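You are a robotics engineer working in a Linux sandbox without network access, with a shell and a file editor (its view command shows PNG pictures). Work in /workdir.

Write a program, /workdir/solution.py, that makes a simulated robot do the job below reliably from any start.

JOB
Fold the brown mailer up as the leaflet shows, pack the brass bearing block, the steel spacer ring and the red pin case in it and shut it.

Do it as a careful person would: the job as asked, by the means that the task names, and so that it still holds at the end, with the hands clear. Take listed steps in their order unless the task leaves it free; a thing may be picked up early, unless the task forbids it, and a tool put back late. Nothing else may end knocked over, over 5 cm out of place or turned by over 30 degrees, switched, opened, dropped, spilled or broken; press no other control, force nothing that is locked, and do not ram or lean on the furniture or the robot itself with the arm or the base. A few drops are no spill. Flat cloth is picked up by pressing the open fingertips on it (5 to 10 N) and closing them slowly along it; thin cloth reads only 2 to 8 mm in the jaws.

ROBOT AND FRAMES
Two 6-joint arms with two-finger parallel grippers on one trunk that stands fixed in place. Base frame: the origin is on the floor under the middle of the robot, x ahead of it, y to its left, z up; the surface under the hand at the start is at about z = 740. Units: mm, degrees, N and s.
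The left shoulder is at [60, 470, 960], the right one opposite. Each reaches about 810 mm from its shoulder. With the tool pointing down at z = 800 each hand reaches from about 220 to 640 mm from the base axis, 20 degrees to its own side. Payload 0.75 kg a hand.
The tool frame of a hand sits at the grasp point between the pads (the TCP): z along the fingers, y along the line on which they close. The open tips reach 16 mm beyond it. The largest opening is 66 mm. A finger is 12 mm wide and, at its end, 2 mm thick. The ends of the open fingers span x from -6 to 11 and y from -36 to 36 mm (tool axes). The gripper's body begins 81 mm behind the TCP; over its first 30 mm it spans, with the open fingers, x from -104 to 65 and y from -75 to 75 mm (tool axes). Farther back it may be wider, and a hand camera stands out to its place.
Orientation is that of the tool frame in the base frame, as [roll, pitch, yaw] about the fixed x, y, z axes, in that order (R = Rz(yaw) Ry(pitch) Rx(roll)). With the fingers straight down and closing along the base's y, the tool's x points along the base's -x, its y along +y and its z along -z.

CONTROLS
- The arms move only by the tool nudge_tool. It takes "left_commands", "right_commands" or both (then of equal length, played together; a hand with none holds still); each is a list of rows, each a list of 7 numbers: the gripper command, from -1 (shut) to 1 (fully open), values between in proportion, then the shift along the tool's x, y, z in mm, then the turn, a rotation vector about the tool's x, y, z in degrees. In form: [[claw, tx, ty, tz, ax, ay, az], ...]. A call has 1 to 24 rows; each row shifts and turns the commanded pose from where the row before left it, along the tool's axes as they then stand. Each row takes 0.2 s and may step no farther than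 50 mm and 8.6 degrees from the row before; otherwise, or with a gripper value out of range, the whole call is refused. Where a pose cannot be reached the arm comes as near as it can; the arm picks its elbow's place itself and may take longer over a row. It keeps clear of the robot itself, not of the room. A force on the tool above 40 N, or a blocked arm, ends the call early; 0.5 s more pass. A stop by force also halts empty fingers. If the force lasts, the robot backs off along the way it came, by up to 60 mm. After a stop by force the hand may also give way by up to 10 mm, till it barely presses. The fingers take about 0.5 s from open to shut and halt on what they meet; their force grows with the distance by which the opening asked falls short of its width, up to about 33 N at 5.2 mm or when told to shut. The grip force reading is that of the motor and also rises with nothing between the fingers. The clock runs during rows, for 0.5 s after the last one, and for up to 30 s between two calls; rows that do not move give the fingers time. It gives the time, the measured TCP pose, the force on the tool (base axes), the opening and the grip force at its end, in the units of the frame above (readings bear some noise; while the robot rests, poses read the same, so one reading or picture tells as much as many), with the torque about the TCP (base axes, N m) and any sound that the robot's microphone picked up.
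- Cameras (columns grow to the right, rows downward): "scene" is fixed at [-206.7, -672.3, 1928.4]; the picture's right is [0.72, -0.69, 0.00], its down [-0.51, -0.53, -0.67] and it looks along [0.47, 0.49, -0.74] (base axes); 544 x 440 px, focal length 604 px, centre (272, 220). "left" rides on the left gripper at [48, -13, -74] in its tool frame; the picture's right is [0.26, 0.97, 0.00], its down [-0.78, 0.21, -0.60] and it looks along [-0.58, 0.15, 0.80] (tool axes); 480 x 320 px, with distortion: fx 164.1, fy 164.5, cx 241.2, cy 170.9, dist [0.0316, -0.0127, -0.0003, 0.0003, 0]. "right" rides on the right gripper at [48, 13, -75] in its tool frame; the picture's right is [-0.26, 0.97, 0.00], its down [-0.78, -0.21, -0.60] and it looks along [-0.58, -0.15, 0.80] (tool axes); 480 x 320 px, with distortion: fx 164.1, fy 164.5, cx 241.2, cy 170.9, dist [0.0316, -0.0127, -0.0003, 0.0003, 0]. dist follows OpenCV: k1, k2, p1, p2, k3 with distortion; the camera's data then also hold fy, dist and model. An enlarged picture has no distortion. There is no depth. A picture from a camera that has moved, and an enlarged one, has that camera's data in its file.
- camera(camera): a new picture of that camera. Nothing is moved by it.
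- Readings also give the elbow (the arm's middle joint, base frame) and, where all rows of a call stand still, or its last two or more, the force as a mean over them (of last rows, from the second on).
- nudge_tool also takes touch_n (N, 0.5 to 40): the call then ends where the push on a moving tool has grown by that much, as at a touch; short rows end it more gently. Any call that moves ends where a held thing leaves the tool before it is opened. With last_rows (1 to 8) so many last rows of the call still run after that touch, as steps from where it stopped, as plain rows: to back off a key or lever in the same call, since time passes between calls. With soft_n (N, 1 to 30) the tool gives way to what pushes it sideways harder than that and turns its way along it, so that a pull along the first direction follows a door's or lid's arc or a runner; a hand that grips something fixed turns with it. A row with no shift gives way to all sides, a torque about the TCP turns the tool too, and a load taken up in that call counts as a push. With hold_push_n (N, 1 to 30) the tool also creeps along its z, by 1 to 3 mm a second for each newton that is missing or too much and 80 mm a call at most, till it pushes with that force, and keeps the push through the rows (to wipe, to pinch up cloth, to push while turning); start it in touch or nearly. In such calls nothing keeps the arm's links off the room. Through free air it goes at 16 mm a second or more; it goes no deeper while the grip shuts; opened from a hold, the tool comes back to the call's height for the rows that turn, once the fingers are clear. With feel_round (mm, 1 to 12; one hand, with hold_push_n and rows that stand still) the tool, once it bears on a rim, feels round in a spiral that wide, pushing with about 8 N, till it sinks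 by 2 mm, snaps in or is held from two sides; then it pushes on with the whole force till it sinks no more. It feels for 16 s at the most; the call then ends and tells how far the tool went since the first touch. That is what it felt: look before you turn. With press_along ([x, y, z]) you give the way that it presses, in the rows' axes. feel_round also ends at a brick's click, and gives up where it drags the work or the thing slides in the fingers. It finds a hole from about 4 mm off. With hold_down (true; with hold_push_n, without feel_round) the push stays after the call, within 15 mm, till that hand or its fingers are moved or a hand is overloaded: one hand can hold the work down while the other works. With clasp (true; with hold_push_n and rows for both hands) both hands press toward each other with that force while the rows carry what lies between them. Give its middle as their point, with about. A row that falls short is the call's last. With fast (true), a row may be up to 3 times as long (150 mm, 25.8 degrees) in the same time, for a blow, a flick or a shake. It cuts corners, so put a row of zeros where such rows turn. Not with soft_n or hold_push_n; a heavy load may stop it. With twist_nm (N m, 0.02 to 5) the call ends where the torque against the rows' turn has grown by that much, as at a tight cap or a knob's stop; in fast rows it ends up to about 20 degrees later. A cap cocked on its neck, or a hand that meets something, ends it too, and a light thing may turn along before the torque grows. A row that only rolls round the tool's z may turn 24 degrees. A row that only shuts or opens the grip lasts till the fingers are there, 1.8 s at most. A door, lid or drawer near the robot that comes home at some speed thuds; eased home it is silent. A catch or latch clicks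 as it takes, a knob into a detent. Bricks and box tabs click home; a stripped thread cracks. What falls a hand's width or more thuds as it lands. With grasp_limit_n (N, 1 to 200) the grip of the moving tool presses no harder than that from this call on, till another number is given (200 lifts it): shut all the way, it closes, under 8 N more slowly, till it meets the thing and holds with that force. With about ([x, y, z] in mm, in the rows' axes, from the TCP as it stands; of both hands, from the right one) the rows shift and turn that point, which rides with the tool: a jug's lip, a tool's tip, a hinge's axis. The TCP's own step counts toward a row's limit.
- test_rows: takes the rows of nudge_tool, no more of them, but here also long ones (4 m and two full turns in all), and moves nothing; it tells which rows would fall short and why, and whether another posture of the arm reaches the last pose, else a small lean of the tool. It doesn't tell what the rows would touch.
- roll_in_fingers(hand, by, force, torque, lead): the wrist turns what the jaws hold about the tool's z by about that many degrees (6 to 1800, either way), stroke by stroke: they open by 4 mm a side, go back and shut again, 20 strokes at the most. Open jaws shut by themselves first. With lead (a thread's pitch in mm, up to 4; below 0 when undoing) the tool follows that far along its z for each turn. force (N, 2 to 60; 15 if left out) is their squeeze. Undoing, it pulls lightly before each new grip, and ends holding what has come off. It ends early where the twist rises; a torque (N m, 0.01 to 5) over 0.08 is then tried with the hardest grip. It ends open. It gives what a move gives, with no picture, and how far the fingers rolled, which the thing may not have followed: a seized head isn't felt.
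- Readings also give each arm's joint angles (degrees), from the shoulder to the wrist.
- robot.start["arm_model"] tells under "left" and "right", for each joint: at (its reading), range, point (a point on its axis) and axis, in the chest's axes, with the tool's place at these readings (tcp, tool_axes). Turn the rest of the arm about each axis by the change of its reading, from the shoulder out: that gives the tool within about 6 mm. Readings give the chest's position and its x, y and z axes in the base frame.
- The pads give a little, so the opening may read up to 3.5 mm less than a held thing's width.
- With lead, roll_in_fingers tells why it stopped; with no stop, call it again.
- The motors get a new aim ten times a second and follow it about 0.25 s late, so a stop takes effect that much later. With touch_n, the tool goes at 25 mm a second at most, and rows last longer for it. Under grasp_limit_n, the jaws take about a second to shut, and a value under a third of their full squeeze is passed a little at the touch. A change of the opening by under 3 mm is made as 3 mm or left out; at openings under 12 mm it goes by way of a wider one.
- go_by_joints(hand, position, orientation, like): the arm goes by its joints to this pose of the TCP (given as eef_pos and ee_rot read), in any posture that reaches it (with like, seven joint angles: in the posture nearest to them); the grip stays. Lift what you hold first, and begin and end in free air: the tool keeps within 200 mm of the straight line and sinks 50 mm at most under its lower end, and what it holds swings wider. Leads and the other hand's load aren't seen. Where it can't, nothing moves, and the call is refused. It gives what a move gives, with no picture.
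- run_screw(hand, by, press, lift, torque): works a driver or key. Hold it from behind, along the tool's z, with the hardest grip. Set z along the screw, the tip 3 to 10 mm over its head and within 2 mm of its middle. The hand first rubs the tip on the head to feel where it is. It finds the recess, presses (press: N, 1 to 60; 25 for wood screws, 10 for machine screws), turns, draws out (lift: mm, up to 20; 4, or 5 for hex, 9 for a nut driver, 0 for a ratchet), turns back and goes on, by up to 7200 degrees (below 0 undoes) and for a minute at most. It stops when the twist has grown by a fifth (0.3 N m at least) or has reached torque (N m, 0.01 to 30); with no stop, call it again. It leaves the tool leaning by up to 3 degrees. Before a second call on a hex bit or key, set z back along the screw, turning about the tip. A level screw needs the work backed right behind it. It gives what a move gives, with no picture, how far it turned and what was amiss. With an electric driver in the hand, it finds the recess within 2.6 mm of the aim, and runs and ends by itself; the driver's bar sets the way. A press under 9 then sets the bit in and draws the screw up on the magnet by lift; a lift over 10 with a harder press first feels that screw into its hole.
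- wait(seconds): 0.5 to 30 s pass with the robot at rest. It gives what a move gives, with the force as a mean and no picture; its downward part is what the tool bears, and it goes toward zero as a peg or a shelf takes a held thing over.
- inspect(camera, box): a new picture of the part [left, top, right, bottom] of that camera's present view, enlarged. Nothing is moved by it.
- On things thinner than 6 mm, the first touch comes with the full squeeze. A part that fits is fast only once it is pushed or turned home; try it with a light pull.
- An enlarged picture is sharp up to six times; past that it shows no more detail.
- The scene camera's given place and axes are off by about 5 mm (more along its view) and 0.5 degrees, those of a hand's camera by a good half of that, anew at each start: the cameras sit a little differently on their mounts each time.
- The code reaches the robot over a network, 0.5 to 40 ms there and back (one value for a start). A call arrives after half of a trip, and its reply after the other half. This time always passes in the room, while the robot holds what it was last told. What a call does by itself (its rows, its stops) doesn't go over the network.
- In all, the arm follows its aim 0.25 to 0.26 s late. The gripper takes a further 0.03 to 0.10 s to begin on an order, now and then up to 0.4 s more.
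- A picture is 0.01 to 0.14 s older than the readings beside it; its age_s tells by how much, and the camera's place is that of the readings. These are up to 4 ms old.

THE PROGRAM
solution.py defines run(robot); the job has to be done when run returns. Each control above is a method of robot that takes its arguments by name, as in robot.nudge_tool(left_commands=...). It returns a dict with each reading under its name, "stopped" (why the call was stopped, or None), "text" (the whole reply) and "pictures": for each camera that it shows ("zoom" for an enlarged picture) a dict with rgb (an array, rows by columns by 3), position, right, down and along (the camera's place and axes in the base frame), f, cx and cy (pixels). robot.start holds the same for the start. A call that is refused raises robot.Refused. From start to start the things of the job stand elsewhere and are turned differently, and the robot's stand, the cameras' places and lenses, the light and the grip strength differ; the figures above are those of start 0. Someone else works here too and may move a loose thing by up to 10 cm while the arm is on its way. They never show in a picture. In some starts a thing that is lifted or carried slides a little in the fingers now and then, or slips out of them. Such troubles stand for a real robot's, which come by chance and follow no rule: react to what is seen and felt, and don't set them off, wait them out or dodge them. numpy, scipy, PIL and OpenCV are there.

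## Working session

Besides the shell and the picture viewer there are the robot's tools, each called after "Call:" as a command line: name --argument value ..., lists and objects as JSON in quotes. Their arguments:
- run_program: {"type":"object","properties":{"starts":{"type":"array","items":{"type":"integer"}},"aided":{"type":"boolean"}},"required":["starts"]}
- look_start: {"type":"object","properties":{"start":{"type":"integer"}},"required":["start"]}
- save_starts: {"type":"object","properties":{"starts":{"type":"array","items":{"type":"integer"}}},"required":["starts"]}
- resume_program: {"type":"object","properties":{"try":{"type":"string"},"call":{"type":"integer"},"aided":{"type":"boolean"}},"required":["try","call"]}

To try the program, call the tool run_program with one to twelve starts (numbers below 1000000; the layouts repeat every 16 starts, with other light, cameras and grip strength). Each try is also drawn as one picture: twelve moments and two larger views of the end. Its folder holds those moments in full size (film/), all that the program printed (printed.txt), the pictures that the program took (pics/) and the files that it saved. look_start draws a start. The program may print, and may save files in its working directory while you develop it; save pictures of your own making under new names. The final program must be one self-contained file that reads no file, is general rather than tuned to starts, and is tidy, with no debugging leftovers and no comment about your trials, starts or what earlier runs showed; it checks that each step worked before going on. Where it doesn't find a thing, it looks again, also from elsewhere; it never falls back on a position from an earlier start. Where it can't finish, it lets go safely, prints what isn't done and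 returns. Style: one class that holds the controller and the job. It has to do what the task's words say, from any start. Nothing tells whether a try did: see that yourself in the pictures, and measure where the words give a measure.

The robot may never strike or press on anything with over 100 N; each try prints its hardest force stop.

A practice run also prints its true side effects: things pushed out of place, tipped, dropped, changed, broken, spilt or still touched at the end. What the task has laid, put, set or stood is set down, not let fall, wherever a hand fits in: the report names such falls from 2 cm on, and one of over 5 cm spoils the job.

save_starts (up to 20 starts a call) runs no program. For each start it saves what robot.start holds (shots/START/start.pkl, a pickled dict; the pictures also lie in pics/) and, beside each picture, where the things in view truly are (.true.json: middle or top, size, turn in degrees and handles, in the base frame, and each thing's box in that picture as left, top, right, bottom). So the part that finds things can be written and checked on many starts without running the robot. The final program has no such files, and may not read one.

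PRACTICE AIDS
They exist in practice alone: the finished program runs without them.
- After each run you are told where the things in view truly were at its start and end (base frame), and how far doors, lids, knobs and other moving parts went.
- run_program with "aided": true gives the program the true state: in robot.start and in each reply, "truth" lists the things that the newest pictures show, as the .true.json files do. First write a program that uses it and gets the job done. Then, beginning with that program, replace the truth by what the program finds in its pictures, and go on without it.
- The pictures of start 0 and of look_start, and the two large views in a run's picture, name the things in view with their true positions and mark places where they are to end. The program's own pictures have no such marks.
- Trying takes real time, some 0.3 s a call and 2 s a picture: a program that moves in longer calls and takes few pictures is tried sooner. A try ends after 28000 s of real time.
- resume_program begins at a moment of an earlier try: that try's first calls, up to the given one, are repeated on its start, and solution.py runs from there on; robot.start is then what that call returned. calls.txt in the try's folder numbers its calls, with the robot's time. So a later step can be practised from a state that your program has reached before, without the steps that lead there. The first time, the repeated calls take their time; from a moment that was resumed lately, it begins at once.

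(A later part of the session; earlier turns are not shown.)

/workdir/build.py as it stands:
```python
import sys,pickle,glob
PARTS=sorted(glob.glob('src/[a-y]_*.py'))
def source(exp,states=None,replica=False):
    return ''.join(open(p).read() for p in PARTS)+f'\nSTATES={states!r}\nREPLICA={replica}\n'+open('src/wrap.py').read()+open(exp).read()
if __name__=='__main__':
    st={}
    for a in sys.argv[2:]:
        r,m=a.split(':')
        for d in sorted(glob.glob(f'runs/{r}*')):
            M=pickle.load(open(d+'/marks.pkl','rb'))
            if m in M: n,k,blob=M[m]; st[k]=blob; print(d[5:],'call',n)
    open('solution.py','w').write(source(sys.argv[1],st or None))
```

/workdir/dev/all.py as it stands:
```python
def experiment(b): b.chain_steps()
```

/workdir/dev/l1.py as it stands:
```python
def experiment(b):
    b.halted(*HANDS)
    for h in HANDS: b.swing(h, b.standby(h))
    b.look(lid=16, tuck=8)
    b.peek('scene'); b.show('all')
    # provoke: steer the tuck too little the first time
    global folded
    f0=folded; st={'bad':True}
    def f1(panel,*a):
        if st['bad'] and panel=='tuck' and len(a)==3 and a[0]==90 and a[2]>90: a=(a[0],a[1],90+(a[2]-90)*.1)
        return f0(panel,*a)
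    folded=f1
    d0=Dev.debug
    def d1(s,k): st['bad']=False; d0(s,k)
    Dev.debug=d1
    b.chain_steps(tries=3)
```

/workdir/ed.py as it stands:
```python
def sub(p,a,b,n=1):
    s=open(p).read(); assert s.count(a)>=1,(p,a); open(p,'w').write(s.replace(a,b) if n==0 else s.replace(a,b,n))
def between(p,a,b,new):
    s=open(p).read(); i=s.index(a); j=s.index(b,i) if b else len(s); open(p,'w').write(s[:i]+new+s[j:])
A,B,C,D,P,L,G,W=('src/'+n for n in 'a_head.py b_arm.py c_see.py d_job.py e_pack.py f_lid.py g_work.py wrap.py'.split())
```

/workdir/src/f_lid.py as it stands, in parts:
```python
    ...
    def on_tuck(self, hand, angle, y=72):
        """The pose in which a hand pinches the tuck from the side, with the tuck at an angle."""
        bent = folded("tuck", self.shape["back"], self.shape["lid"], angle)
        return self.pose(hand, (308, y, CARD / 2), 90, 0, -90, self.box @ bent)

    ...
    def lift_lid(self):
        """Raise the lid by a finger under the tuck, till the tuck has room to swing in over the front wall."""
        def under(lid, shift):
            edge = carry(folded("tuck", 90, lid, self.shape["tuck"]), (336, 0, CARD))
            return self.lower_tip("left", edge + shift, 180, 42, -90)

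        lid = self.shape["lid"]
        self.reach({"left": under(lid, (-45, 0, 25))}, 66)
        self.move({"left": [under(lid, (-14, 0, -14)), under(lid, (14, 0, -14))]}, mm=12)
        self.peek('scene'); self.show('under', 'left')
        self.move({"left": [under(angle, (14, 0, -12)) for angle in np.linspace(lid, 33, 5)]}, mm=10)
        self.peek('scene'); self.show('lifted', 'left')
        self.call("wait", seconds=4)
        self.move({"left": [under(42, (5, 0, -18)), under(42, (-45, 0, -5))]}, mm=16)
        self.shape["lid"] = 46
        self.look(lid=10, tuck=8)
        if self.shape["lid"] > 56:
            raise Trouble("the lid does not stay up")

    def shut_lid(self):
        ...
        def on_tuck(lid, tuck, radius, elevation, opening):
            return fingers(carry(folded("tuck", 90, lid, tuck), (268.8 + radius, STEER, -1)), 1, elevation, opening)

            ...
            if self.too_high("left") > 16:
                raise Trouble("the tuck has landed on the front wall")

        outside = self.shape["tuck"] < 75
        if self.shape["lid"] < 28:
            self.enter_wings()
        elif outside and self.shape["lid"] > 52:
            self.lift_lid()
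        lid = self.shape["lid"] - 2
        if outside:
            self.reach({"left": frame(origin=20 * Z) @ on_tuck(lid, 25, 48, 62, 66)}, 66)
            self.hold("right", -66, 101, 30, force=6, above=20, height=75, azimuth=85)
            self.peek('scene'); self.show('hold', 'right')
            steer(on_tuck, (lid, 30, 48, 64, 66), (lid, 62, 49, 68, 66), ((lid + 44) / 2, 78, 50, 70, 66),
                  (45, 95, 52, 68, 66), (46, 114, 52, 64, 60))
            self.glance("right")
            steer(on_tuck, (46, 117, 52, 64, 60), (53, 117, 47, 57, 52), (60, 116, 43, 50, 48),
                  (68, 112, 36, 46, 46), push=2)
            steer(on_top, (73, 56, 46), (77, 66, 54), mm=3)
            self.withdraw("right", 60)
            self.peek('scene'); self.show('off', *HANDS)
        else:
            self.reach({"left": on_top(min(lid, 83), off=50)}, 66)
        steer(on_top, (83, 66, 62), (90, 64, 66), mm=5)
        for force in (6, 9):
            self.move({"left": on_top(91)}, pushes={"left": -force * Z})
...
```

```bash
cd /workdir; cut -c1-200 runs/075_start216/log.txt
```

```text
   MOVED 649 steel [424.0, 6.0, 751.0] [437.0, 9.0, 751.0] -20.0 0
656 fit 0.00 x 461(+4) y 2(+1) yaw 0(+0) lid 45(+2) tk 44(-3)
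657 all       box(-4,-1,-0) F90 B91 lid43 tk47 lfe90 lbe90 lw88 lO90 lT86 lI94 rfe90 rbe90 rw88 rO90 rT85 rI94
667 hold      r[-66 -99 77] e[0.3 2.3 -0.4] f[0 2 11] g0 box(-4,-1,-0) 
669 tuck      l[-40 -38 141] e[-4.1 -3.6 -0.2] f[7 -13 -1] g60 r[-66 -99 76] e[0.1 2.2 -0.6] f[3 2 12] g0 box(-4,-1,-0) lid51 tk82
   MOVED 672 red p [447.0, 55.0, 752.0] [463.0, 50.0, 752.0] 0.0 0
672 fit 0.00 x 461(+4) y 2(+1) yaw -0(-0)
674 tuck      l[-53 -38 110] e[-1.3 -3.  3. ] f[-2 -3 6] g48 r[-65 -99 77] e[0.3 2.3 -0.4] f[4 4 11] g0 box(-4,-1,0) lid64 tk92
677 tuck      l[-58 -39 95] e[-2.2 -4.6 5.7] f[-7 9 2] g55 r[-65 -99 77] e[0.3 2.3 -0.4] f[3 3 12] g0 box(-4,-1,0) lid72 tk70
680 off       l[-59 -40 95] e[-3.1 -4.7 5.2] f[-7 9 3] g55 r[-59 -155 114] e[2.4 -2. -1.7] f[7 3 -6] g0 box(-4,-1,0) 
682 tuck      l[-64 -37 67] e[-0.6 -2.5 3.7] f[2 -3 6] g66 r[-60 -155 115] e[1.2 -2.2 -0.5] f[6 2 -6] g0 box(-4,-1,0) lid86 tk54
685 press     l[-65 -36 64] e[-1. -1.6 2.4] f[1 0 11] g66 box(-4,-1,0) F91 tk50
687 press     l[-64 -36 64] e[0. -1.3 2. ] f[2 -2 14] g66 box(-4,-1,0) 
Could not shut the lid: the lid does not go home
TROUBLE 19 @ ['shut_lid:1550']
688 all       l[-64 -36 64] e[0. -1.3 2. ] f[2 -2 14] g66 r[-60 -155 116] e[1.4 -2.1 0.2] f[5 2 -5] g0 box(-4,-1,0) F91 B91 lid87 tk50 lfe90 lbe90 lw89 lO90 lT86 lI94 rfe90 rbe90 rw89 rO90 rT86 rI94
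700 fit 0.00 x 462(+5) y 2(+1) yaw 0(+0) F 94(+3) B 92(+1) lid 67(-0) tk 49(-3)
705 under     l[-79 -3 107] e[-3.3 -3.1 2.2] f[-5 10 3] g66 box(-4,-2,-0) lid62 tk52
707 lifted    l[-35 -2 206] e[-1.5 -2.1 1.4] f[-1 1 -4] g66 box(-4,-2,-0) lid33 tk45 lw87 rw87
715 fit 0.00 x 464(+6) y 1(+1) yaw 1(+1) lid 30(-3) tk 48(+4~2)
725 hold      r[-66 -100  78] e[-0.2 1.5 0.1] f[6 4 10] g0 box(-6,-1,-1) 
727 tuck      l[-32 -40 131] e[-12.1 -5.1  0.3] f[-6 4 5] g60 r[-66 -100  77] e[-0.3 1.2 -0.4] f[5 4 10] g0 box(-6,-1,-1) B88 lid60 tk93
730 fit 0.01 x 463(+5) y 1(+1) yaw 0(+0)
   MOVED 731 red p [465.0, 50.0, 752.0] [477.0, 44.0, 752.0] -4.0 0
732 tuck      l[-43 -40 112] e[-2.7 -5.3 8.3] f[-2 -1 5] g46 r[-65 -100  77] e[0.  1.1 -0.7] f[5 3 10] g0 box(4,-6,-4) lid72 tk87 rw89
735 tuck      l[-56 -37 91] e[-0.2 -1.9 1.3] f[-7 10 1] g55 r[-64 -100  77] e[0.2 1.2 -0.5] f[3 2 12] g0 box(4,-6,-4) lid76 tk61 lw89
738 off       l[-56 -37 92] e[0.1 -2.4 2. ] f[-7 9 2] g55 r[-60 -154 118] e[0.2 -1.1 1.6] f[7 3 -6] g0 box(4,-6,-4) 
740 tuck      l[-61 -35 66] e[2.8 -0.6 2.5] f[2 -2 5] g65 r[-60 -154 119] e[0.1 -1.2 2.1] f[7 3 -5] g0 box(4,-6,-4) B91 lid86 tk54
743 press     l[-61 -36 65] e[2.6 -0.8 2.7] f[-2 6 12] g66 box(4,-6,-4) tk47
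745 press     l[-61 -36 65] e[2.9 -0.7 2.6] f[4 -5 15] g66 box(4,-6,-4) 
Could not shut the lid: the lid does not go home
TROUBLE 19 @ ['shut_lid:1550']
746 all       l[-61 -36 65] e[2.9 -0.7 2.6] f[4 -5 15] g66 r[-59 -154 120] e[0.3 -1.1 2.9] f[7 2 -5] g0 box(4,-6,-4) F91 B91 lid87 tk46 lfe90 lbe90 lw89 lO90 lT86 lI94 rfe90 rbe90 rw89 rO90 rT87 rI93
758 fit 0.00 x 473(+6) y -5(+0) yaw -4(+0) F 94(+3) B 91(+0) lid 69(+0) tk 47(-2)
763 under     l[-80 -1 104] e[-3.1 -1.1 3.1] f[-7 10 3] g65 box(-4,-2,-0) lid64 tk50
765 lifted    l[-36 -1 209] e[-2.1 -1.2 2.1] f[-3 5 -5] g65 box(-4,-2,-0) lid33 tk44 lw87 rw87
   MOVED 771 brass [448.0, -53.0, 751.0] [470.0, -55.0, 751.0] 177.0 0
773 fit 0.00 x 474(+6) y -5(+1) yaw -3(+1) lid 31(-2) tk 44(+1~2)
783 hold      r[-65 -100  78] e[1.  1. -0.4] f[5 3 8] g0 box(-6,-1,-1) 
785 tuck      l[-28 -40 136] e[-8.4 -5.  5.7] f[-2 0 6] g60 r[-65 -100  78] e[1.2 0.6 -0.5] f[4 3 9] g0 box(-6,-1,-1) B87 lid60 tk93
788 fit 0.01 x 473(+5) y -5(+1) yaw -4(+0)
790 tuck      l[-42 -36 108] e[-2.4 -1.  3.8] f[1 -6 0] g45 r[-62 -102  78] e[1.2 0.6 -0.5] f[4 3 9] g0 box(-5,-1,-0) lid70 tk100 rw89
793 tuck      l[-51 -35 96] e[4.6 -0.4 6.6] f[-6 10 2] g55 r[-63 -102  77] e[0.7 0.3 -1. ] f[3 3 9] g0 box(-5,-1,-0) lid72
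796 off       l[-51 -35 97] e[5. 0. 7.3] f[-7 9 3] g55 r[-59 -153 118] e[-0.8 0.7 1.3] f[7 4 -6] g0 box(-5,-1,-0) 
798 tuck      l[-60 -35 68] e[4. -0.4 4.7] f[2 -1 5] g66 r[-60 -153 119] e[-2.1 0.4 1.7] f[6 3 -5] g0 box(-5,-1,-0) B90 lid86 tk94 lw89
801 press     l[-65 -32 58] e[-1.3 2.9 -4.3] f[0 2 7] g66 box(-5,-1,-0) F89 lid91 tk89
804 up        l[-66 -35 135] e[-1.7 -0.1 2.6] f[-1 1 -5] g66 r[-60 -154 120] e[-2.3 -0.5 2.4] f[3 2 -4] g0 box(-5,-1,-0) 
810 fit 0.00 x 473(+5) y -5(+1) yaw -4(+0) lid 86(-5) tk 88(-1)
MARK 19 811 t 1072.4
The mailer is folded, packed and shut.
812 all       box(-5,-1,-0) F89 B91 lid91 tk89 lfe90 lbe90 lw89 lO90 lT86 lI94 rfe90 rbe90 rw89 rO90 rT87 rI93
END ('steel', [-25.0, 8.0, 11.0], 0) ('brass', [0.0, -50.0, 11.0], 0) ('red p', [1.0, 49.0, 12.0], 0)
time 1072.4
```

```bash
cd /workdir; cat > /tmp/e1.py <<'E'
from ed import *
sub(L,'''lid = self.shape["lid"] - 2
''','''lid = self.shape["lid"] + self.shape["back"] - 90
''')
sub(L,"on_tuck(lid, 25, 48, 62, 66)","on_tuck(lid, 25, 51, 62, 66)")
sub(L,"(lid, 30, 48, 64, 66), (lid, 62, 49, 68, 66), ((lid + 44) / 2, 78, 50, 70, 66),","(lid, 30, 51, 64, 66), (lid, 62, 52, 68, 66), ((lid + 44) / 2, 78, 52, 70, 66),")
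sub(L,"np.linspace(lid, 33, 5)","np.linspace(lid, 38, 5)")
sub(L,"under(42, (5, 0, -18)), under(42, (-45, 0, -5))","under(44, (5, 0, -18)), under(44, (-45, 0, -5))")
sub(L,'self.shape["lid"] = 46','self.shape["lid"] = 42')
E
PYTHONPATH=. python3 /tmp/e1.py; python3 build.py dev/l1.py 072_start216:18
```

```text
072_start216 call 648
```

Call:
resume_program --try "071_start216" --call 572 --aided true

```text
start 216: the program ran to its end; ended at 1021 s after 114 calls; force stops 0; side effects: none; picture: runs/076_start216/film.png
truly, at the start (base frame, mm): brown mailer middle [288.0, 120.0, 741.0], turned -124.0 degrees; brass bearing block middle [440.0, -244.0, 748.0], turned -80.0 degrees; brown mailer inside top [292.0, 117.0, 743.0], turned -124.0 degrees; steel spacer ring middle [519.0, 308.0, 748.0], turned -100.0 degrees; red pin case middle [529.0, 464.0, 749.0], turned -14.0 degrees; brown mailer right back ear middle [296.0, -49.0, 741.0], turned to 0.0 degrees (shut 90.0, open 0.0); brown mailer back wall middle [374.0, 62.0, 741.0], turned to -0.0 degrees (shut 90.0, open 0.0); brown mailer right lid wing middle [388.0, -99.0, 741.0], turned to 0.0 degrees (shut 90.0, open 0.0); brown mailer lid middle [457.0, 5.0, 741.0], turned to -0.0 degrees (shut 90.0, open 0.0); brown mailer right outer wall middle [207.0, 0.0, 741.0], turned to -0.0 degrees (shut 90.0, open 0.0); brown mailer right wall top middle [184.0, -33.0, 741.0], turned to 0.0 degrees (shut 90.0, open 0.0); brown mailer right inner wall middle [162.0, -66.0, 741.0], turned to 0.0 degrees (shut 90.0, open 0.0); brown mailer tuck flap middle [538.0, -50.0, 741.0], turned to -0.0 degrees (shut 90.0, open 0.0); brown mailer left back ear middle [448.0, 174.0, 741.0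], turned to 0.0 degrees (shut 90.0, open 0.0); brown mailer left wall top middle [392.0, 272.0, 741.0], turned to 0.0 degrees (shut 90.0, open 0.0); brown mailer left inner wall middle [414.0, 305.0, 741.0], turned to 0.0 degrees (shut 90.0, open 0.0)
truly, at the end (base frame, mm): brown mailer left wall top middle [456.0, 106.0, 815.0], turned to 85.7 degrees (shut 90.0, open 0.0); brown mailer right wall top middle [457.0, -104.0, 815.0], turned to 85.7 degrees (shut 90.0, open 0.0); brown mailer left outer wall middle [456.0, 109.0, 778.0], turned to 89.6 degrees (shut 90.0, open 0.0); brown mailer right outer wall middle [457.0, -108.0, 778.0], turned to 89.6 degrees (shut 90.0, open 0.0); brown mailer left lid wing middle [457.0, 98.0, 785.0], turned to 89.2 degrees (shut 90.0, open 0.0); brown mailer left inner wall middle [456.0, 102.0, 779.0], turned to 93.8 degrees (shut 90.0, open 0.0); brown mailer right lid wing middle [457.0, -97.0, 785.0], turned to 89.2 degrees (shut 90.0, open 0.0); brown mailer right inner wall middle [457.0, -101.0, 779.0], turned to 93.7 degrees (shut 90.0, open 0.0); brown mailer lid middle [457.0, 1.0, 812.0], turned to 91.2 degrees (shut 90.0, open 0.0); brown mailer front wall middle [390.0, 1.0, 778.0], turned to 89.5 degrees (shut 90.0, open 0.0); brown mailer tuck flap middle [393.0, 1.0, 777.0], turned to 88.5 degrees (shut 90.0, open 0.0); brown mailer back wall middle [522.0, 1.0, 778.0], turned to 90.9 degrees (shut 90.0, open 0.0); leaflet middle [747.0, 67.0, 873.0], turned -92.0 degrees
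truly, parts that move: brown mailer right back ear turns from 90 (shut) to 0 (open) degrees: 0 at the start, 0 to 0 on the way, 0 at the end; brown mailer back wall turns from 90 (shut) to 0 (open) degrees: -0 at the start, -0 to 91.1 on the way, 90.9 at the end; brown mailer right lid wing turns from 90 (shut) to 0 (open) degrees: 0 at the start, 0 to 89.2 on the way, 89.2 at the end; brown mailer lid turns from 90 (shut) to 0 (open) degrees: -0 at the start, -0 to 91.2 on the way, 91.2 at the end; brown mailer right outer wall turns from 90 (shut) to 0 (open) degrees: -0 at the start, -0 to 89.7 on the way, 89.6 at the end; brown mailer right wall top turns from 90 (shut) to 0 (open) degrees: 0 at the start, 0 to 85.8 on the way, 85.7 at the end; brown mailer right inner wall turns from 90 (shut) to 0 (open) degrees: 0 at the start, 0 to 94.2 on the way, 93.7 at the end; brown mailer tuck flap turns from 90 (shut) to 0 (open) degrees: -0 at the start, -0 to 106.2 on the way, 88.5 at the end
```

```bash
cd /workdir; cut -c1-200 runs/076_start216/log.txt | sed -E 's/ r\[.*g0 box/ box/' | grep -vE 'MOVED| off | up '
```

```text
656 fit 0.00 x 461(+4) y 2(+1) yaw 0(+0) lid 45(+2) tk 45(-2)
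657 all       box(-4,-1,-0) F90 B91 lid43 tk47 lfe90 lbe90 lw88 lO90 lT86 lI94 rfe90 rbe90 rw88 rO90 rT85 rI94
668 hold      box(-4,-1,-0) 
670 tuck      l[-41 -38 144] e[-5.2 -3.5 2.7] f[8 -13  0] g60 box(-4,-1,-0) lid48 tk83
673 fit 0.00 x 461(+4) y 1(+0) yaw 0(+0)
675 tuck      l[-53 -37 111] e[-1.2 -2.5 4.6] f[-2 -2 5] g46 box(-4,-0,-0) lid62 tk93
678 tuck      l[-59 -40 95] e[-2.9 -4.8 5.3] f[-7 9 2] g56 box(-4,-0,-0) lid72 tk70
683 tuck      l[-65 -37 67] e[-0.7 -1.8 2.8] f[2 -3 5] g66 box(-4,-0,-0) lid86 tk54
686 press     l[-65 -37 64] e[-0.9 -1.9 2.1] f[4 -6 12] g66 box(-4,-0,-0) F91 tk50
688 press     l[-64 -36 63] e[-0.5 -0.8 1.4] f[1 -4 14] g66 box(-4,-0,-0) 
697 fit 0.00 x 460(+3) y 2(+1) yaw 0(+0) lid 66(+2) tk 49(-3)
Could not shut the lid: the lid panel stands at 66 degrees
TROUBLE 19 @ ['shut_lid:1556', 'require:824']
698 all       l[-8 279 201] e[1.5 -0.8 1. ] f[-9 0 -1] g66 r[-11 -281 199] e[-0.5 -1.1 -1. ] f[9 2 -1] g66 box(-3,-1,-0) F91 B91 lid64 tk52 lfe90 lbe90 lw89 lO90 lT86 lI94 rfe90 rbe90 rw89 rO90 rT86 r
708 fit 0.00 x 462(+5) y 2(+1) yaw 0(+0) F 94(+3) B 91(+0) lid 64(-0) tk 50(-3)
713 under     l[-73 -1 115] e[0.8 -1.2 0.6] f[-5 10 2] g66 box(-5,-1,-0) lid62 tk54
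715 lifted    l[-44  0 192] e[-0.5 -0.5 1.1] f[-1 0 -5] g66 box(-5,-1,-0) lid38 tk46
723 fit 0.00 x 463(+6) y 2(+1) yaw 0(+0) lid 35(-3) tk 44(-0)
733 hold      box(-6,-1,-0) 
735 tuck      l[-27 -39 131] e[-6.9 -4.3 0.5] f[-2 0 5] g60 box(-6,-1,-0) B88 lid56 tk102
738 fit 0.00 x 462(+5) y 1(+0) yaw -0(-0)
740 tuck      l[-41 -38 109] e[-0.7 -3.3 5.5] f[0 -2 4] g46 box(-5,-0,0) lid65 tk106
743 tuck      l[-52 -37 97] e[3.9 -2.1 7.2] f[-6 9 3] g54 box(-5,-0,0) lid72 tk101
748 tuck      l[-60 -36 68] e[3.4 -1.2 3.7] f[3 -3 4] g66 box(-5,-0,0) B90 lid86 tk93
751 press     l[-64 -33 57] e[0.2 1.5 -5. ] f[2 0 8] g66 box(-5,-0,0) lid91 tk88
760 fit 0.00 x 462(+6) y 2(+1) yaw 0(+0) lid 85(-6) tk 88(-1)
MARK 19 761 t 1020.6
The mailer is folded, packed and shut.
762 all       box(-6,-1,-0) F90 B91 lid91 tk88 lfe90 lbe90 lw89 lO90 lT86 lI94 rfe90 rbe90 rw89 rO90 rT86 rI94
END ('steel', [-25.0, 7.0, 11.0], 0) ('brass', [-15.0, -55.0, 11.0], 0) ('red p', [2.0, 48.0, 12.0], 0)
time 1020.6
```

```bash
cd /workdir; cat > /tmp/e1.py <<'E'
from ed import *
sub(L,'''(45, 95, 52, 68, 66), (46, 114, 52, 64, 60))''','''(44, 95, 52, 68, 66), (44, 114, 52, 64, 60))''')
sub(L,'''(46, 117, 52, 64, 60), (53, 117, 47, 57, 52), (60, 116, 43, 50, 48),
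                  (68, 112, 36, 46, 46), push=2)''','''(45, 117, 52, 64, 60), (53, 118, 47, 57, 52), (60, 118, 43, 50, 48),
                  (68, 113, 36, 46, 46), push=2.5)''')
E
PYTHONPATH=. python3 /tmp/e1.py; python3 build.py dev/all.py
```

```text
(no output)
```

Call:
run_program --starts '[224,225,226,227,228,229,230,231,232,233,234,235]' --aided true

```text
start 224: the program ran to its end; ended at 984 s after 659 calls; force stops 0; side effects: none; picture: runs/077_start224/film.png
truly, at the start (base frame, mm): brown mailer middle [324.0, 143.0, 741.0], turned -124.0 degrees; brass bearing block middle [541.0, -389.0, 748.0], turned 105.0 degrees; brown mailer inside top [327.0, 141.0, 743.0], turned -124.0 degrees; steel spacer ring middle [658.0, 450.0, 748.0], turned 159.0 degrees; red pin case middle [645.0, 238.0, 749.0], turned -63.0 degrees; brown mailer right back ear middle [331.0, -26.0, 741.0], turned to 0.0 degrees (shut 90.0, open 0.0); brown mailer right lid wing middle [423.0, -76.0, 741.0], turned to 0.0 degrees (shut 90.0, open 0.0); brown mailer right outer wall middle [242.0, 23.0, 741.0], turned to -0.0 degrees (shut 90.0, open 0.0); brown mailer back wall middle [409.0, 85.0, 741.0], turned to -0.0 degrees (shut 90.0, open 0.0); brown mailer right wall top middle [219.0, -9.0, 741.0], turned to 0.0 degrees (shut 90.0, open 0.0); brown mailer lid middle [492.0, 28.0, 741.0], turned to -0.0 degrees (shut 90.0, open 0.0); brown mailer right inner wall middle [197.0, -42.0, 741.0], turned to 0.0 degrees (shut 90.0, open 0.0); brown mailer left outer wall middle [406.0, 263.0, 741.0], turned to 0.0 degrees (shut 90.0, open 0.0); brown mailer left front ear middle [316.0, 312.0, 741.0], turned to -0.0 degrees (shut 90.0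, open 0.0); brown mailer right front ear middle [163.0, 89.0, 741.0], turned to -0.0 degrees (shut 90.0, open 0.0); brown mailer left wall top middle [428.0, 296.0, 741.0], turned to 0.0 degrees (shut 90.0, open 0.0)
truly, at the end (base frame, mm): brown mailer right wall top middle [440.0, -88.0, 814.0], turned to 92.5 degrees (shut 90.0, open 0.0); brown mailer left wall top middle [438.0, 123.0, 814.0], turned to 91.8 degrees (shut 90.0, open 0.0); brown mailer right outer wall middle [440.0, -91.0, 778.0], turned to 89.6 degrees (shut 90.0, open 0.0); brown mailer left outer wall middle [438.0, 126.0, 778.0], turned to 89.6 degrees (shut 90.0, open 0.0); brown mailer right lid wing middle [440.0, -80.0, 785.0], turned to 89.2 degrees (shut 90.0, open 0.0); brown mailer right inner wall middle [440.0, -84.0, 778.0], turned to 86.9 degrees (shut 90.0, open 0.0); brown mailer left lid wing middle [439.0, 115.0, 785.0], turned to 89.2 degrees (shut 90.0, open 0.0); brown mailer left inner wall middle [438.0, 119.0, 778.0], turned to 87.6 degrees (shut 90.0, open 0.0); brown mailer lid middle [439.0, 17.0, 812.0], turned to 91.0 degrees (shut 90.0, open 0.0); brown mailer back wall middle [505.0, 18.0, 778.0], turned to 91.0 degrees (shut 90.0, open 0.0); brown mailer tuck flap middle [375.0, 17.0, 777.0], turned to 88.7 degrees (shut 90.0, open 0.0); brown mailer front wall middle [372.0, 17.0, 778.0], turned to 89.3 degrees (shut 90.0, open 0.0); leaflet middle [804.0, 73.0, 873.0], turned -90.0 degrees
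truly, parts that move: brown mailer right back ear turns from 90 (shut) to 0 (open) degrees: 0 at the start, -1 to 138.6 on the way, 89.6 at the end; brown mailer right lid wing turns from 90 (shut) to 0 (open) degrees: 0 at the start, -0.3 to 117.7 on the way, 89.2 at the end; brown mailer right outer wall turns from 90 (shut) to 0 (open) degrees: -0 at the start, -0 to 90.4 on the way, 89.6 at the end; brown mailer back wall turns from 90 (shut) to 0 (open) degrees: -0 at the start, -0 to 95.3 on the way, 91 at the end; brown mailer right wall top turns from 90 (shut) to 0 (open) degrees: 0 at the start, -0.1 to 98.2 on the way, 92.5 at the end; brown mailer lid turns from 90 (shut) to 0 (open) degrees: -0 at the start, -2 to 91 on the way, 91 at the end; brown mailer right inner wall turns from 90 (shut) to 0 (open) degrees: 0 at the start, -0.2 to 111.2 on the way, 86.9 at the end; brown mailer left outer wall turns from 90 (shut) to 0 (open) degrees: 0 at the start, 0 to 90.4 on the way, 89.6 at the end

start 225: the program ran to its end; ended at 958 s after 637 calls; force stops 0; side effects: none; picture: runs/077_start225/film.png
truly, at the start (base frame, mm): brown mailer middle [312.0, -20.0, 741.0], turned -117.0 degrees; brass bearing block middle [464.0, -342.0, 748.0], turned 156.0 degrees; brown mailer inside top [316.0, -22.0, 743.0], turned -117.0 degrees; steel spacer ring middle [529.0, 169.0, 748.0], turned 120.0 degrees; red pin case middle [362.0, 301.0, 749.0], turned -96.0 degrees; brown mailer left inner wall middle [415.0, 179.0, 741.0], turned to 0.0 degrees (shut 90.0, open 0.0); brown mailer left wall top middle [397.0, 144.0, 741.0], turned to 0.0 degrees (shut 90.0, open 0.0); brown mailer left outer wall middle [379.0, 108.0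, 741.0], turned to 0.0 degrees (shut 90.0, open 0.0); brown mailer left front ear middle [284.0, 146.0, 741.0], turned to -0.0 degrees (shut 90.0, open 0.0); brown mailer right back ear middle [341.0, -187.0, 741.0], turned to 0.0 degrees (shut 90.0, open 0.0); brown mailer right outer wall middle [246.0, -149.0, 741.0], turned to -0.0 degrees (shut 90.0, open 0.0); brown mailer right wall top middle [228.0, -185.0, 741.0], turned to 0.0 degrees (shut 90.0, open 0.0); brown mailer left back ear middle [464.0, 53.0, 741.0], turned to 0.0 degrees (shut 90.0, open 0.0); brown mailer back wall middle [404.0, -68.0, 741.0], turned to -0.0 degrees (shut 90.0, open 0.0); brown mailer right inner wall middle [210.0, -220.0, 741.0], turned to 0.0 degrees (shut 90.0, open 0.0); brown mailer right lid wing middle [438.0, -225.0, 741.0], turned to 0.0 degrees (shut 90.0, open 0.0)
truly, at the end (base frame, mm): brown mailer left wall top middle [453.0, 102.0, 814.0], turned to 91.9 degrees (shut 90.0, open 0.0); brown mailer right wall top middle [446.0, -109.0, 815.0], turned to 82.7 degrees (shut 90.0, open 0.0); brown mailer left outer wall middle [453.0, 105.0, 778.0], turned to 89.6 degrees (shut 90.0, open 0.0); brown mailer right outer wall middle [445.0, -112.0, 778.0], turned to 89.7 degrees (shut 90.0, open 0.0); brown mailer left lid wing middle [453.0, 94.0, 785.0], turned to 89.2 degrees (shut 90.0, open 0.0); brown mailer left inner wall middle [453.0, 98.0, 778.0], turned to 87.6 degrees (shut 90.0, open 0.0); brown mailer right lid wing middle [446.0, -101.0, 785.0], turned to 89.2 degrees (shut 90.0, open 0.0); brown mailer right inner wall middle [446.0, -105.0, 779.0], turned to 96.7 degrees (shut 90.0, open 0.0); brown mailer lid middle [450.0, -3.0, 812.0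], turned to 91.0 degrees (shut 90.0, open 0.0); brown mailer front wall middle [382.0, -1.0, 778.0], turned to 89.3 degrees (shut 90.0, open 0.0); brown mailer tuck flap middle [385.0, -1.0, 777.0], turned to 88.7 degrees (shut 90.0, open 0.0); brown mailer back wall middle [515.0, -6.0, 778.0], turned to 91.0 degrees (shut 90.0, open 0.0); leaflet middle [752.0, -103.0, 873.0], turned -90.0 degrees
truly, parts that move: brown mailer left inner wall turns from 90 (shut) to 0 (open) degrees: 0 at the start, 0 to 112 on the way, 87.6 at the end; brown mailer left wall top turns from 90 (shut) to 0 (open) degrees: 0 at the start, 0 to 97.7 on the way, 91.9 at the end; brown mailer left outer wall turns from 90 (shut) to 0 (open) degrees: 0 at the start, 0 to 90.4 on the way, 89.6 at the end; brown mailer left front ear turns from 90 (shut) to 0 (open) degrees: -0 at the start, -22.7 to 142.6 on the way, 89.6 at the end; brown mailer right back ear turns from 90 (shut) to 0 (open) degrees: 0 at the start, -1.1 to 132.1 on the way, 89.6 at the end; brown mailer right outer wall turns from 90 (shut) to 0 (open) degrees: -0 at the start, -0 to 90.4 on the way, 89.7 at the end; brown mailer right wall top turns from 90 (shut) to 0 (open) degrees: 0 at the start, 0 to 90.9 on the way, 82.7 at the end; brown mailer left back ear turns from 90 (shut) to 0 (open) degrees: 0 at the start, -7.8 to 133.9 on the way, 89.6 at the end

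start 226: the program ran to its end; ended at 981 s after 658 calls; force stops 0; side effects: none; picture: runs/077_start226/film.png
truly, at the start (base frame, mm): brown mailer middle [292.0, -37.0, 741.0], turned -118.0 degrees; brass bearing block middle [581.0, -330.0, 748.0], turned 175.0 degrees; brown mailer inside top [296.0, -39.0, 743.0], turned -118.0 degrees; steel spacer ring middle [439.0, 245.0, 748.0], turned -135.0 degrees; red pin case middle [506.0, 344.0, 749.0], turned 64.0 degrees; brown mailer left wall top middle [378.0, 126.0, 741.0], turned to 0.0 degrees (shut 90.0, open 0.0); brown mailer left outer wall middle [359.0, 91.0, 741.0], turned to 0.0 degrees (shut 90.0, open 0.0); brown mailer left front ear middle [265.0, 130.0, 741.0], turned to -0.0 degrees (shut 90.0, open 0.0); brown mailer left inner wall middle [396.0, 161.0, 741.0], turned to 0.0 degrees (shut 90.0, open 0.0); brown mailer left back ear middle [445.0, 35.0, 741.0], turned to 0.0 degrees (shut 90.0, open 0.0); brown mailer front wall middle [201.0, 10.0, 741.0], turned to 0.0 degrees (shut 90.0, open 0.0); brown mailer right outer wall middle [225.0, -166.0, 741.0], turned to -0.0 degrees (shut 90.0, open 0.0); brown mailer back wall middle [383.0, -85.0, 741.0], turned to -0.0 degrees (shut 90.0, open 0.0); brown mailer right back ear middle [319.0, -204.0, 741.0], turned to 0.0 degrees (shut 90.0, open 0.0); brown mailer right wall top middle [206.0, -201.0, 741.0], turned to 0.0 degrees (shut 90.0, open 0.0); brown mailer right front ear middle [139.0, -110.0, 741.0], turned to -0.0 degrees (shut 90.0, open 0.0)
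truly, at the end (base frame, mm): brown mailer left wall top middle [444.0, 111.0, 815.0], turned to 82.4 degrees (shut 90.0, open 0.0); brown mailer right wall top middle [445.0, -99.0, 815.0], turned to 90.0 degrees (shut 90.0, open 0.0); brown mailer left outer wall middle [444.0, 115.0, 778.0], turned to 89.7 degrees (shut 90.0, open 0.0); brown mailer left lid wing middle [445.0, 103.0, 785.0], turned to 89.2 degrees (shut 90.0, open 0.0); brown mailer left inner wall middle [444.0, 107.0, 779.0], turned to 97.0 degrees (shut 90.0, open 0.0); brown mailer right outer wall middle [445.0, -103.0, 778.0], turned to 89.6 degrees (shut 90.0, open 0.0); brown mailer right lid wing middle [445.0, -91.0, 785.0], turned to 89.2 degrees (shut 90.0, open 0.0); brown mailer right inner wall middle [445.0, -95.0, 779.0], turned to 89.5 degrees (shut 90.0, open 0.0); brown mailer lid middle [445.0, 6.0, 812.0], turned to 91.0 degrees (shut 90.0, open 0.0); brown mailer back wall middle [510.0, 6.0, 778.0], turned to 91.0 degrees (shut 90.0, open 0.0); brown mailer tuck flap middle [381.0, 6.0, 777.0], turned to 88.7 degrees (shut 90.0, open 0.0); brown mailer front wall middle [378.0, 6.0, 778.0], turned to 89.3 degrees (shut 90.0, open 0.0); leaflet middle [752.0, 21.0, 873.0], turned -90.0 degrees
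truly, parts that move: brown mailer left wall top turns from 90 (shut) to 0 (open) degrees: 0 at the start, 0 to 98 on the way, 82.4 at the end; brown mailer left outer wall turns from 90 (shut) to 0 (open) degrees: 0 at the start, 0 to 90.4 on the way, 89.7 at the end; brown mailer left front ear turns from 90 (shut) to 0 (open) degrees: -0 at the start, -21.6 to 140.3 on the way, 89.6 at the end; brown mailer left inner wall turns from 90 (shut) to 0 (open) degrees: 0 at the start, 0 to 117.3 on the way, 97 at the end; brown mailer left back ear turns from 90 (shut) to 0 (open) degrees: 0 at the start, -8.5 to 135 on the way, 89.6 at the end; brown mailer front wall turns from 90 (shut) to 0 (open) degrees: 0 at the start, 0 to 144.4 on the way, 89.3 at the end; brown mailer right outer wall turns from 90 (shut) to 0 (open) degrees: -0 at the start, -0 to 90.4 on the way, 89.6 at the end; brown mailer back wall turns from 90 (shut) to 0 (open) degrees: -0 at the start, -0 to 140.1 on the way, 91 at the end

start 227: the program ran to its end; ended at 956 s after 654 calls; force stops 0; side effects: none; picture: runs/077_start227/film.png
truly, at the start (base frame, mm): brown mailer middle [302.0, -67.0, 741.0], turned -84.0 degrees; brass bearing block middle [427.0, -286.0, 748.0], turned -148.0 degrees; brown mailer inside top [306.0, -67.0, 743.0], turned -84.0 degrees; steel spacer ring middle [440.0, 223.0, 748.0], turned -63.0 degrees; red pin case middle [658.0, 313.0, 749.0], turned 143.0 degrees; brown mailer right back ear middle [417.0, -190.0, 741.0], turned to 0.0 degrees (shut 90.0, open 0.0); brown mailer right outer wall middle [317.0, -211.0, 741.0], turned to -0.0 degrees (shut 90.0, open 0.0); brown mailer left wall top middle [282.0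, 117.0, 741.0], turned to 0.0 degrees (shut 90.0, open 0.0); brown mailer left inner wall middle [278.0, 156.0, 741.0], turned to 0.0 degrees (shut 90.0, open 0.0); brown mailer right wall top middle [322.0, -251.0, 741.0], turned to 0.0 degrees (shut 90.0, open 0.0); brown mailer left outer wall middle [286.0, 77.0, 741.0], turned to 0.0 degrees (shut 90.0, open 0.0); brown mailer left back ear middle [388.0, 78.0, 741.0], turned to 0.0 degrees (shut 90.0, open 0.0); brown mailer right inner wall middle [326.0, -290.0, 741.0], turned to 0.0 degrees (shut 90.0, open 0.0); brown mailer back wall middle [404.0, -56.0, 741.0], turned to -0.0 degrees (shut 90.0, open 0.0); brown mailer right lid wing middle [519.0, -169.0, 741.0], turned to 0.0 degrees (shut 90.0, open 0.0); brown mailer right front ear middle [215.0, -212.0, 741.0], turned to -0.0 degrees (shut 90.0, open 0.0)
truly, at the end (base frame, mm): brown mailer left wall top middle [442.0, 114.0, 815.0], turned to 87.3 degrees (shut 90.0, open 0.0); brown mailer right wall top middle [443.0, -97.0, 814.0], turned to 90.3 degrees (shut 90.0, open 0.0); brown mailer left outer wall middle [442.0, 117.0, 778.0], turned to 89.6 degrees (shut 90.0, open 0.0); brown mailer right outer wall middle [443.0, -100.0, 778.0], turned to 89.6 degrees (shut 90.0, open 0.0); brown mailer left lid wing middle [442.0, 106.0, 785.0], turned to 89.2 degrees (shut 90.0, open 0.0); brown mailer right lid wing middle [443.0, -89.0, 785.0], turned to 89.2 degrees (shut 90.0, open 0.0); brown mailer left inner wall middle [442.0, 110.0, 779.0], turned to 92.1 degrees (shut 90.0, open 0.0); brown mailer right inner wall middle [443.0, -93.0, 778.0], turned to 89.1 degrees (shut 90.0, open 0.0); brown mailer lid middle [442.0, 9.0, 812.0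], turned to 91.0 degrees (shut 90.0, open 0.0); brown mailer back wall middle [508.0, 9.0, 778.0], turned to 91.0 degrees (shut 90.0, open 0.0); brown mailer tuck flap middle [378.0, 8.0, 777.0], turned to 88.7 degrees (shut 90.0, open 0.0); brown mailer front wall middle [375.0, 8.0, 778.0], turned to 89.3 degrees (shut 90.0, open 0.0); leaflet middle [743.0, -25.0, 873.0], turned -93.0 degrees
truly, parts that move: brown mailer right back ear turns from 90 (shut) to 0 (open) degrees: 0 at the start, -1 to 132.4 on the way, 89.6 at the end; brown mailer right outer wall turns from 90 (shut) to 0 (open) degrees: -0 at the start, -0 to 90.4 on the way, 89.6 at the end; brown mailer left wall top turns from 90 (shut) to 0 (open) degrees: 0 at the start, -0.1 to 98.2 on the way, 87.3 at the end; brown mailer left inner wall turns from 90 (shut) to 0 (open) degrees: 0 at the start, -0.1 to 110.6 on the way, 92.1 at the end; brown mailer right wall top turns from 90 (shut) to 0 (open) degrees: 0 at the start, 0 to 98 on the way, 90.3 at the end; brown mailer left outer wall turns from 90 (shut) to 0 (open) degrees: 0 at the start, -0.1 to 90.4 on the way, 89.6 at the end; brown mailer left back ear turns from 90 (shut) to 0 (open) degrees: 0 at the start, -8.3 to 132.6 on the way, 89.6 at the end; brown mailer right inner wall turns from 90 (shut) to 0 (open) degrees: 0 at the start, 0 to 109.6 on the way, 89.1 at the end

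start 228: the program ran to its end; ended at 951 s after 644 calls; force stops 0; side effects: none; picture: runs/077_start228/film.png
truly, at the start (base frame, mm): brown mailer middle [270.0, 2.0, 741.0], turned -77.0 degrees; brass bearing block middle [349.0, -355.0, 748.0], turned 102.0 degrees; brown mailer inside top [274.0, 3.0, 743.0], turned -77.0 degrees; steel spacer ring middle [420.0, 278.0, 748.0], turned -100.0 degrees; red pin case middle [428.0, 399.0, 749.0], turned 162.0 degrees; brown mailer right outer wall middle [303.0, -139.0, 741.0], turned to -0.0 degrees (shut 90.0, open 0.0); brown mailer right back ear middle [400.0, -106.0, 741.0], turned to 0.0 degrees (shut 90.0, open 0.0); brown mailer right wall top middle [313.0, -178.0, 741.0], turned to 0.0 degrees (shut 90.0, open 0.0); brown mailer right inner wall middle [322.0, -216.0, 741.0], turned to 0.0 degrees (shut 90.0, open 0.0); brown mailer right front ear middle [202.0, -153.0, 741.0], turned to -0.0 degrees (shut 90.0, open 0.0); brown mailer back wall middle [370.0, 26.0, 741.0], turned to -0.0 degrees (shut 90.0, open 0.0); brown mailer right lid wing middle [498.0, -72.0, 741.0], turned to 0.0 degrees (shut 90.0, open 0.0); brown mailer left lid wing middle [441.0, 170.0, 741.0], turned to 0.0 degrees (shut 90.0, open 0.0); brown mailer left back ear middle [337.0, 157.0, 741.0], turned to 0.0 degrees (shut 90.0, open 0.0); brown mailer front wall middle [170.0, -22.0, 741.0], turned to 0.0 degrees (shut 90.0, open 0.0); brown mailer lid middle [469.0, 49.0, 741.0], turned to -0.0 degrees (shut 90.0, open 0.0)
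truly, at the end (base frame, mm): brown mailer middle [435.0, 6.0, 741.0], turned -90.0 degrees; brown mailer left wall top middle [435.0, 111.0, 815.0], turned to 85.8 degrees (shut 90.0, open 0.0); brown mailer right wall top middle [436.0, -99.0, 815.0], turned to 85.3 degrees (shut 90.0, open 0.0); brown mailer left outer wall middle [435.0, 115.0, 778.0], turned to 89.6 degrees (shut 90.0, open 0.0); brown mailer right outer wall middle [436.0, -102.0, 778.0], turned to 89.6 degrees (shut 90.0, open 0.0); brown mailer left lid wing middle [435.0, 104.0, 785.0], turned to 89.2 degrees (shut 90.0, open 0.0); brown mailer left inner wall middle [435.0, 108.0, 779.0], turned to 93.7 degrees (shut 90.0, open 0.0); brown mailer right lid wing middle [436.0, -91.0, 785.0], turned to 89.2 degrees (shut 90.0, open 0.0); brown mailer right inner wall middle [436.0, -95.0, 779.0], turned to 94.1 degrees (shut 90.0, open 0.0); brown mailer lid middle [435.0, 6.0, 812.0], turned to 91.0 degrees (shut 90.0, open 0.0); brown mailer back wall middle [501.0, 7.0, 778.0], turned to 91.0 degrees (shut 90.0, open 0.0); brown mailer tuck flap middle [371.0, 6.0, 777.0], turned to 88.7 degrees (shut 90.0, open 0.0); brown mailer front wall middle [368.0, 6.0, 778.0], turned to 89.3 degrees (shut 90.0, open 0.0); leaflet middle [749.0, -31.0, 873.0], turned -91.0 degrees
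truly, parts that move: brown mailer right outer wall turns from 90 (shut) to 0 (open) degrees: -0 at the start, -0 to 90.4 on the way, 89.6 at the end; brown mailer right back ear turns from 90 (shut) to 0 (open) degrees: 0 at the start, -1 to 133.3 on the way, 89.6 at the end; brown mailer right wall top turns from 90 (shut) to 0 (open) degrees: 0 at the start, -0.1 to 98.6 on the way, 85.3 at the end; brown mailer right inner wall turns from 90 (shut) to 0 (open) degrees: 0 at the start, -0.1 to 108.8 on the way, 94.1 at the end; brown mailer right front ear turns from 90 (shut) to 0 (open) degrees: -0 at the start, -11.3 to 144.4 on the way, 89.6 at the end; brown mailer back wall turns from 90 (shut) to 0 (open) degrees: -0 at the start, -0 to 140.3 on the way, 91 at the end; brown mailer right lid wing turns from 90 (shut) to 0 (open) degrees: 0 at the start, -1 to 115.4 on the way, 89.2 at the end; brown mailer left lid wing turns from 90 (shut) to 0 (open) degrees: 0 at the start, 0 to 115.4 on the way, 89.2 at the end

start 229: the program ran to its end; ended at 932 s after 633 calls; force stops 0; side effects: none; picture: runs/077_start229/film.png
truly, at the start (base frame, mm): brown mailer middle [300.0, 20.0, 741.0], turned -103.0 degrees; brass bearing block middle [579.0, -313.0, 748.0], turned -106.0 degrees; brown mailer inside top [304.0, 19.0, 743.0], turned -103.0 degrees; steel spacer ring middle [508.0, 331.0, 748.0], turned 115.0 degrees; red pin case middle [579.0, 226.0, 749.0], turned 107.0 degrees; brown mailer left inner wall middle [349.0, 238.0, 741.0], turned to 0.0 degrees (shut 90.0, open 0.0); brown mailer left wall top middle [341.0, 200.0, 741.0], turned to 0.0 degrees (shut 90.0, open 0.0); brown mailer left outer wall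 middle [332.0, 161.0, 741.0], turned to 0.0 degrees (shut 90.0, open 0.0); brown mailer right back ear middle [369.0, -134.0, 741.0], turned to 0.0 degrees (shut 90.0, open 0.0); brown mailer back wall middle [400.0, -3.0, 741.0], turned to -0.0 degrees (shut 90.0, open 0.0); brown mailer right outer wall middle [268.0, -122.0, 741.0], turned to -0.0 degrees (shut 90.0, open 0.0); brown mailer left front ear middle [231.0, 174.0, 741.0], turned to -0.0 degrees (shut 90.0, open 0.0); brown mailer right wall top middle [259.0, -160.0, 741.0], turned to 0.0 degrees (shut 90.0, open 0.0); brown mailer left back ear middle [429.0, 129.0, 741.0], turned to 0.0 degrees (shut 90.0, open 0.0); brown mailer right lid wing middle [472.0, -147.0, 741.0], turned to 0.0 degrees (shut 90.0, open 0.0); brown mailer lid middle [499.0, -26.0, 741.0], turned to -0.0 degrees (shut 90.0, open 0.0)
truly, at the end (base frame, mm): brown mailer left wall top middle [438.0, 109.0, 814.0], turned to 93.5 degrees (shut 90.0, open 0.0); brown mailer right wall top middle [442.0, -102.0, 815.0], turned to 86.0 degrees (shut 90.0, open 0.0); brown mailer left outer wall middle [437.0, 112.0, 778.0], turned to 89.6 degrees (shut 90.0, open 0.0); brown mailer right outer wall middle [442.0, -105.0, 778.0], turned to 89.6 degrees (shut 90.0, open 0.0); brown mailer left lid wing middle [438.0, 101.0, 785.0], turned to 89.2 degrees (shut 90.0, open 0.0); brown mailer left inner wall middle [438.0, 105.0, 778.0], turned to 85.9 degrees (shut 90.0, open 0.0); brown mailer right inner wall middle [442.0, -98.0, 779.0], turned to 93.4 degrees (shut 90.0, open 0.0); brown mailer lid middle [440.0, 4.0, 812.0], turned to 91.0 degrees (shut 90.0, open 0.0); brown mailer back wall middle [505.0, 5.0, 778.0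], turned to 91.0 degrees (shut 90.0, open 0.0); brown mailer tuck flap middle [376.0, 2.0, 777.0], turned to 88.7 degrees (shut 90.0, open 0.0); brown mailer front wall middle [373.0, 2.0, 778.0], turned to 89.3 degrees (shut 90.0, open 0.0); leaflet middle [754.0, -4.0, 873.0], turned -90.0 degrees
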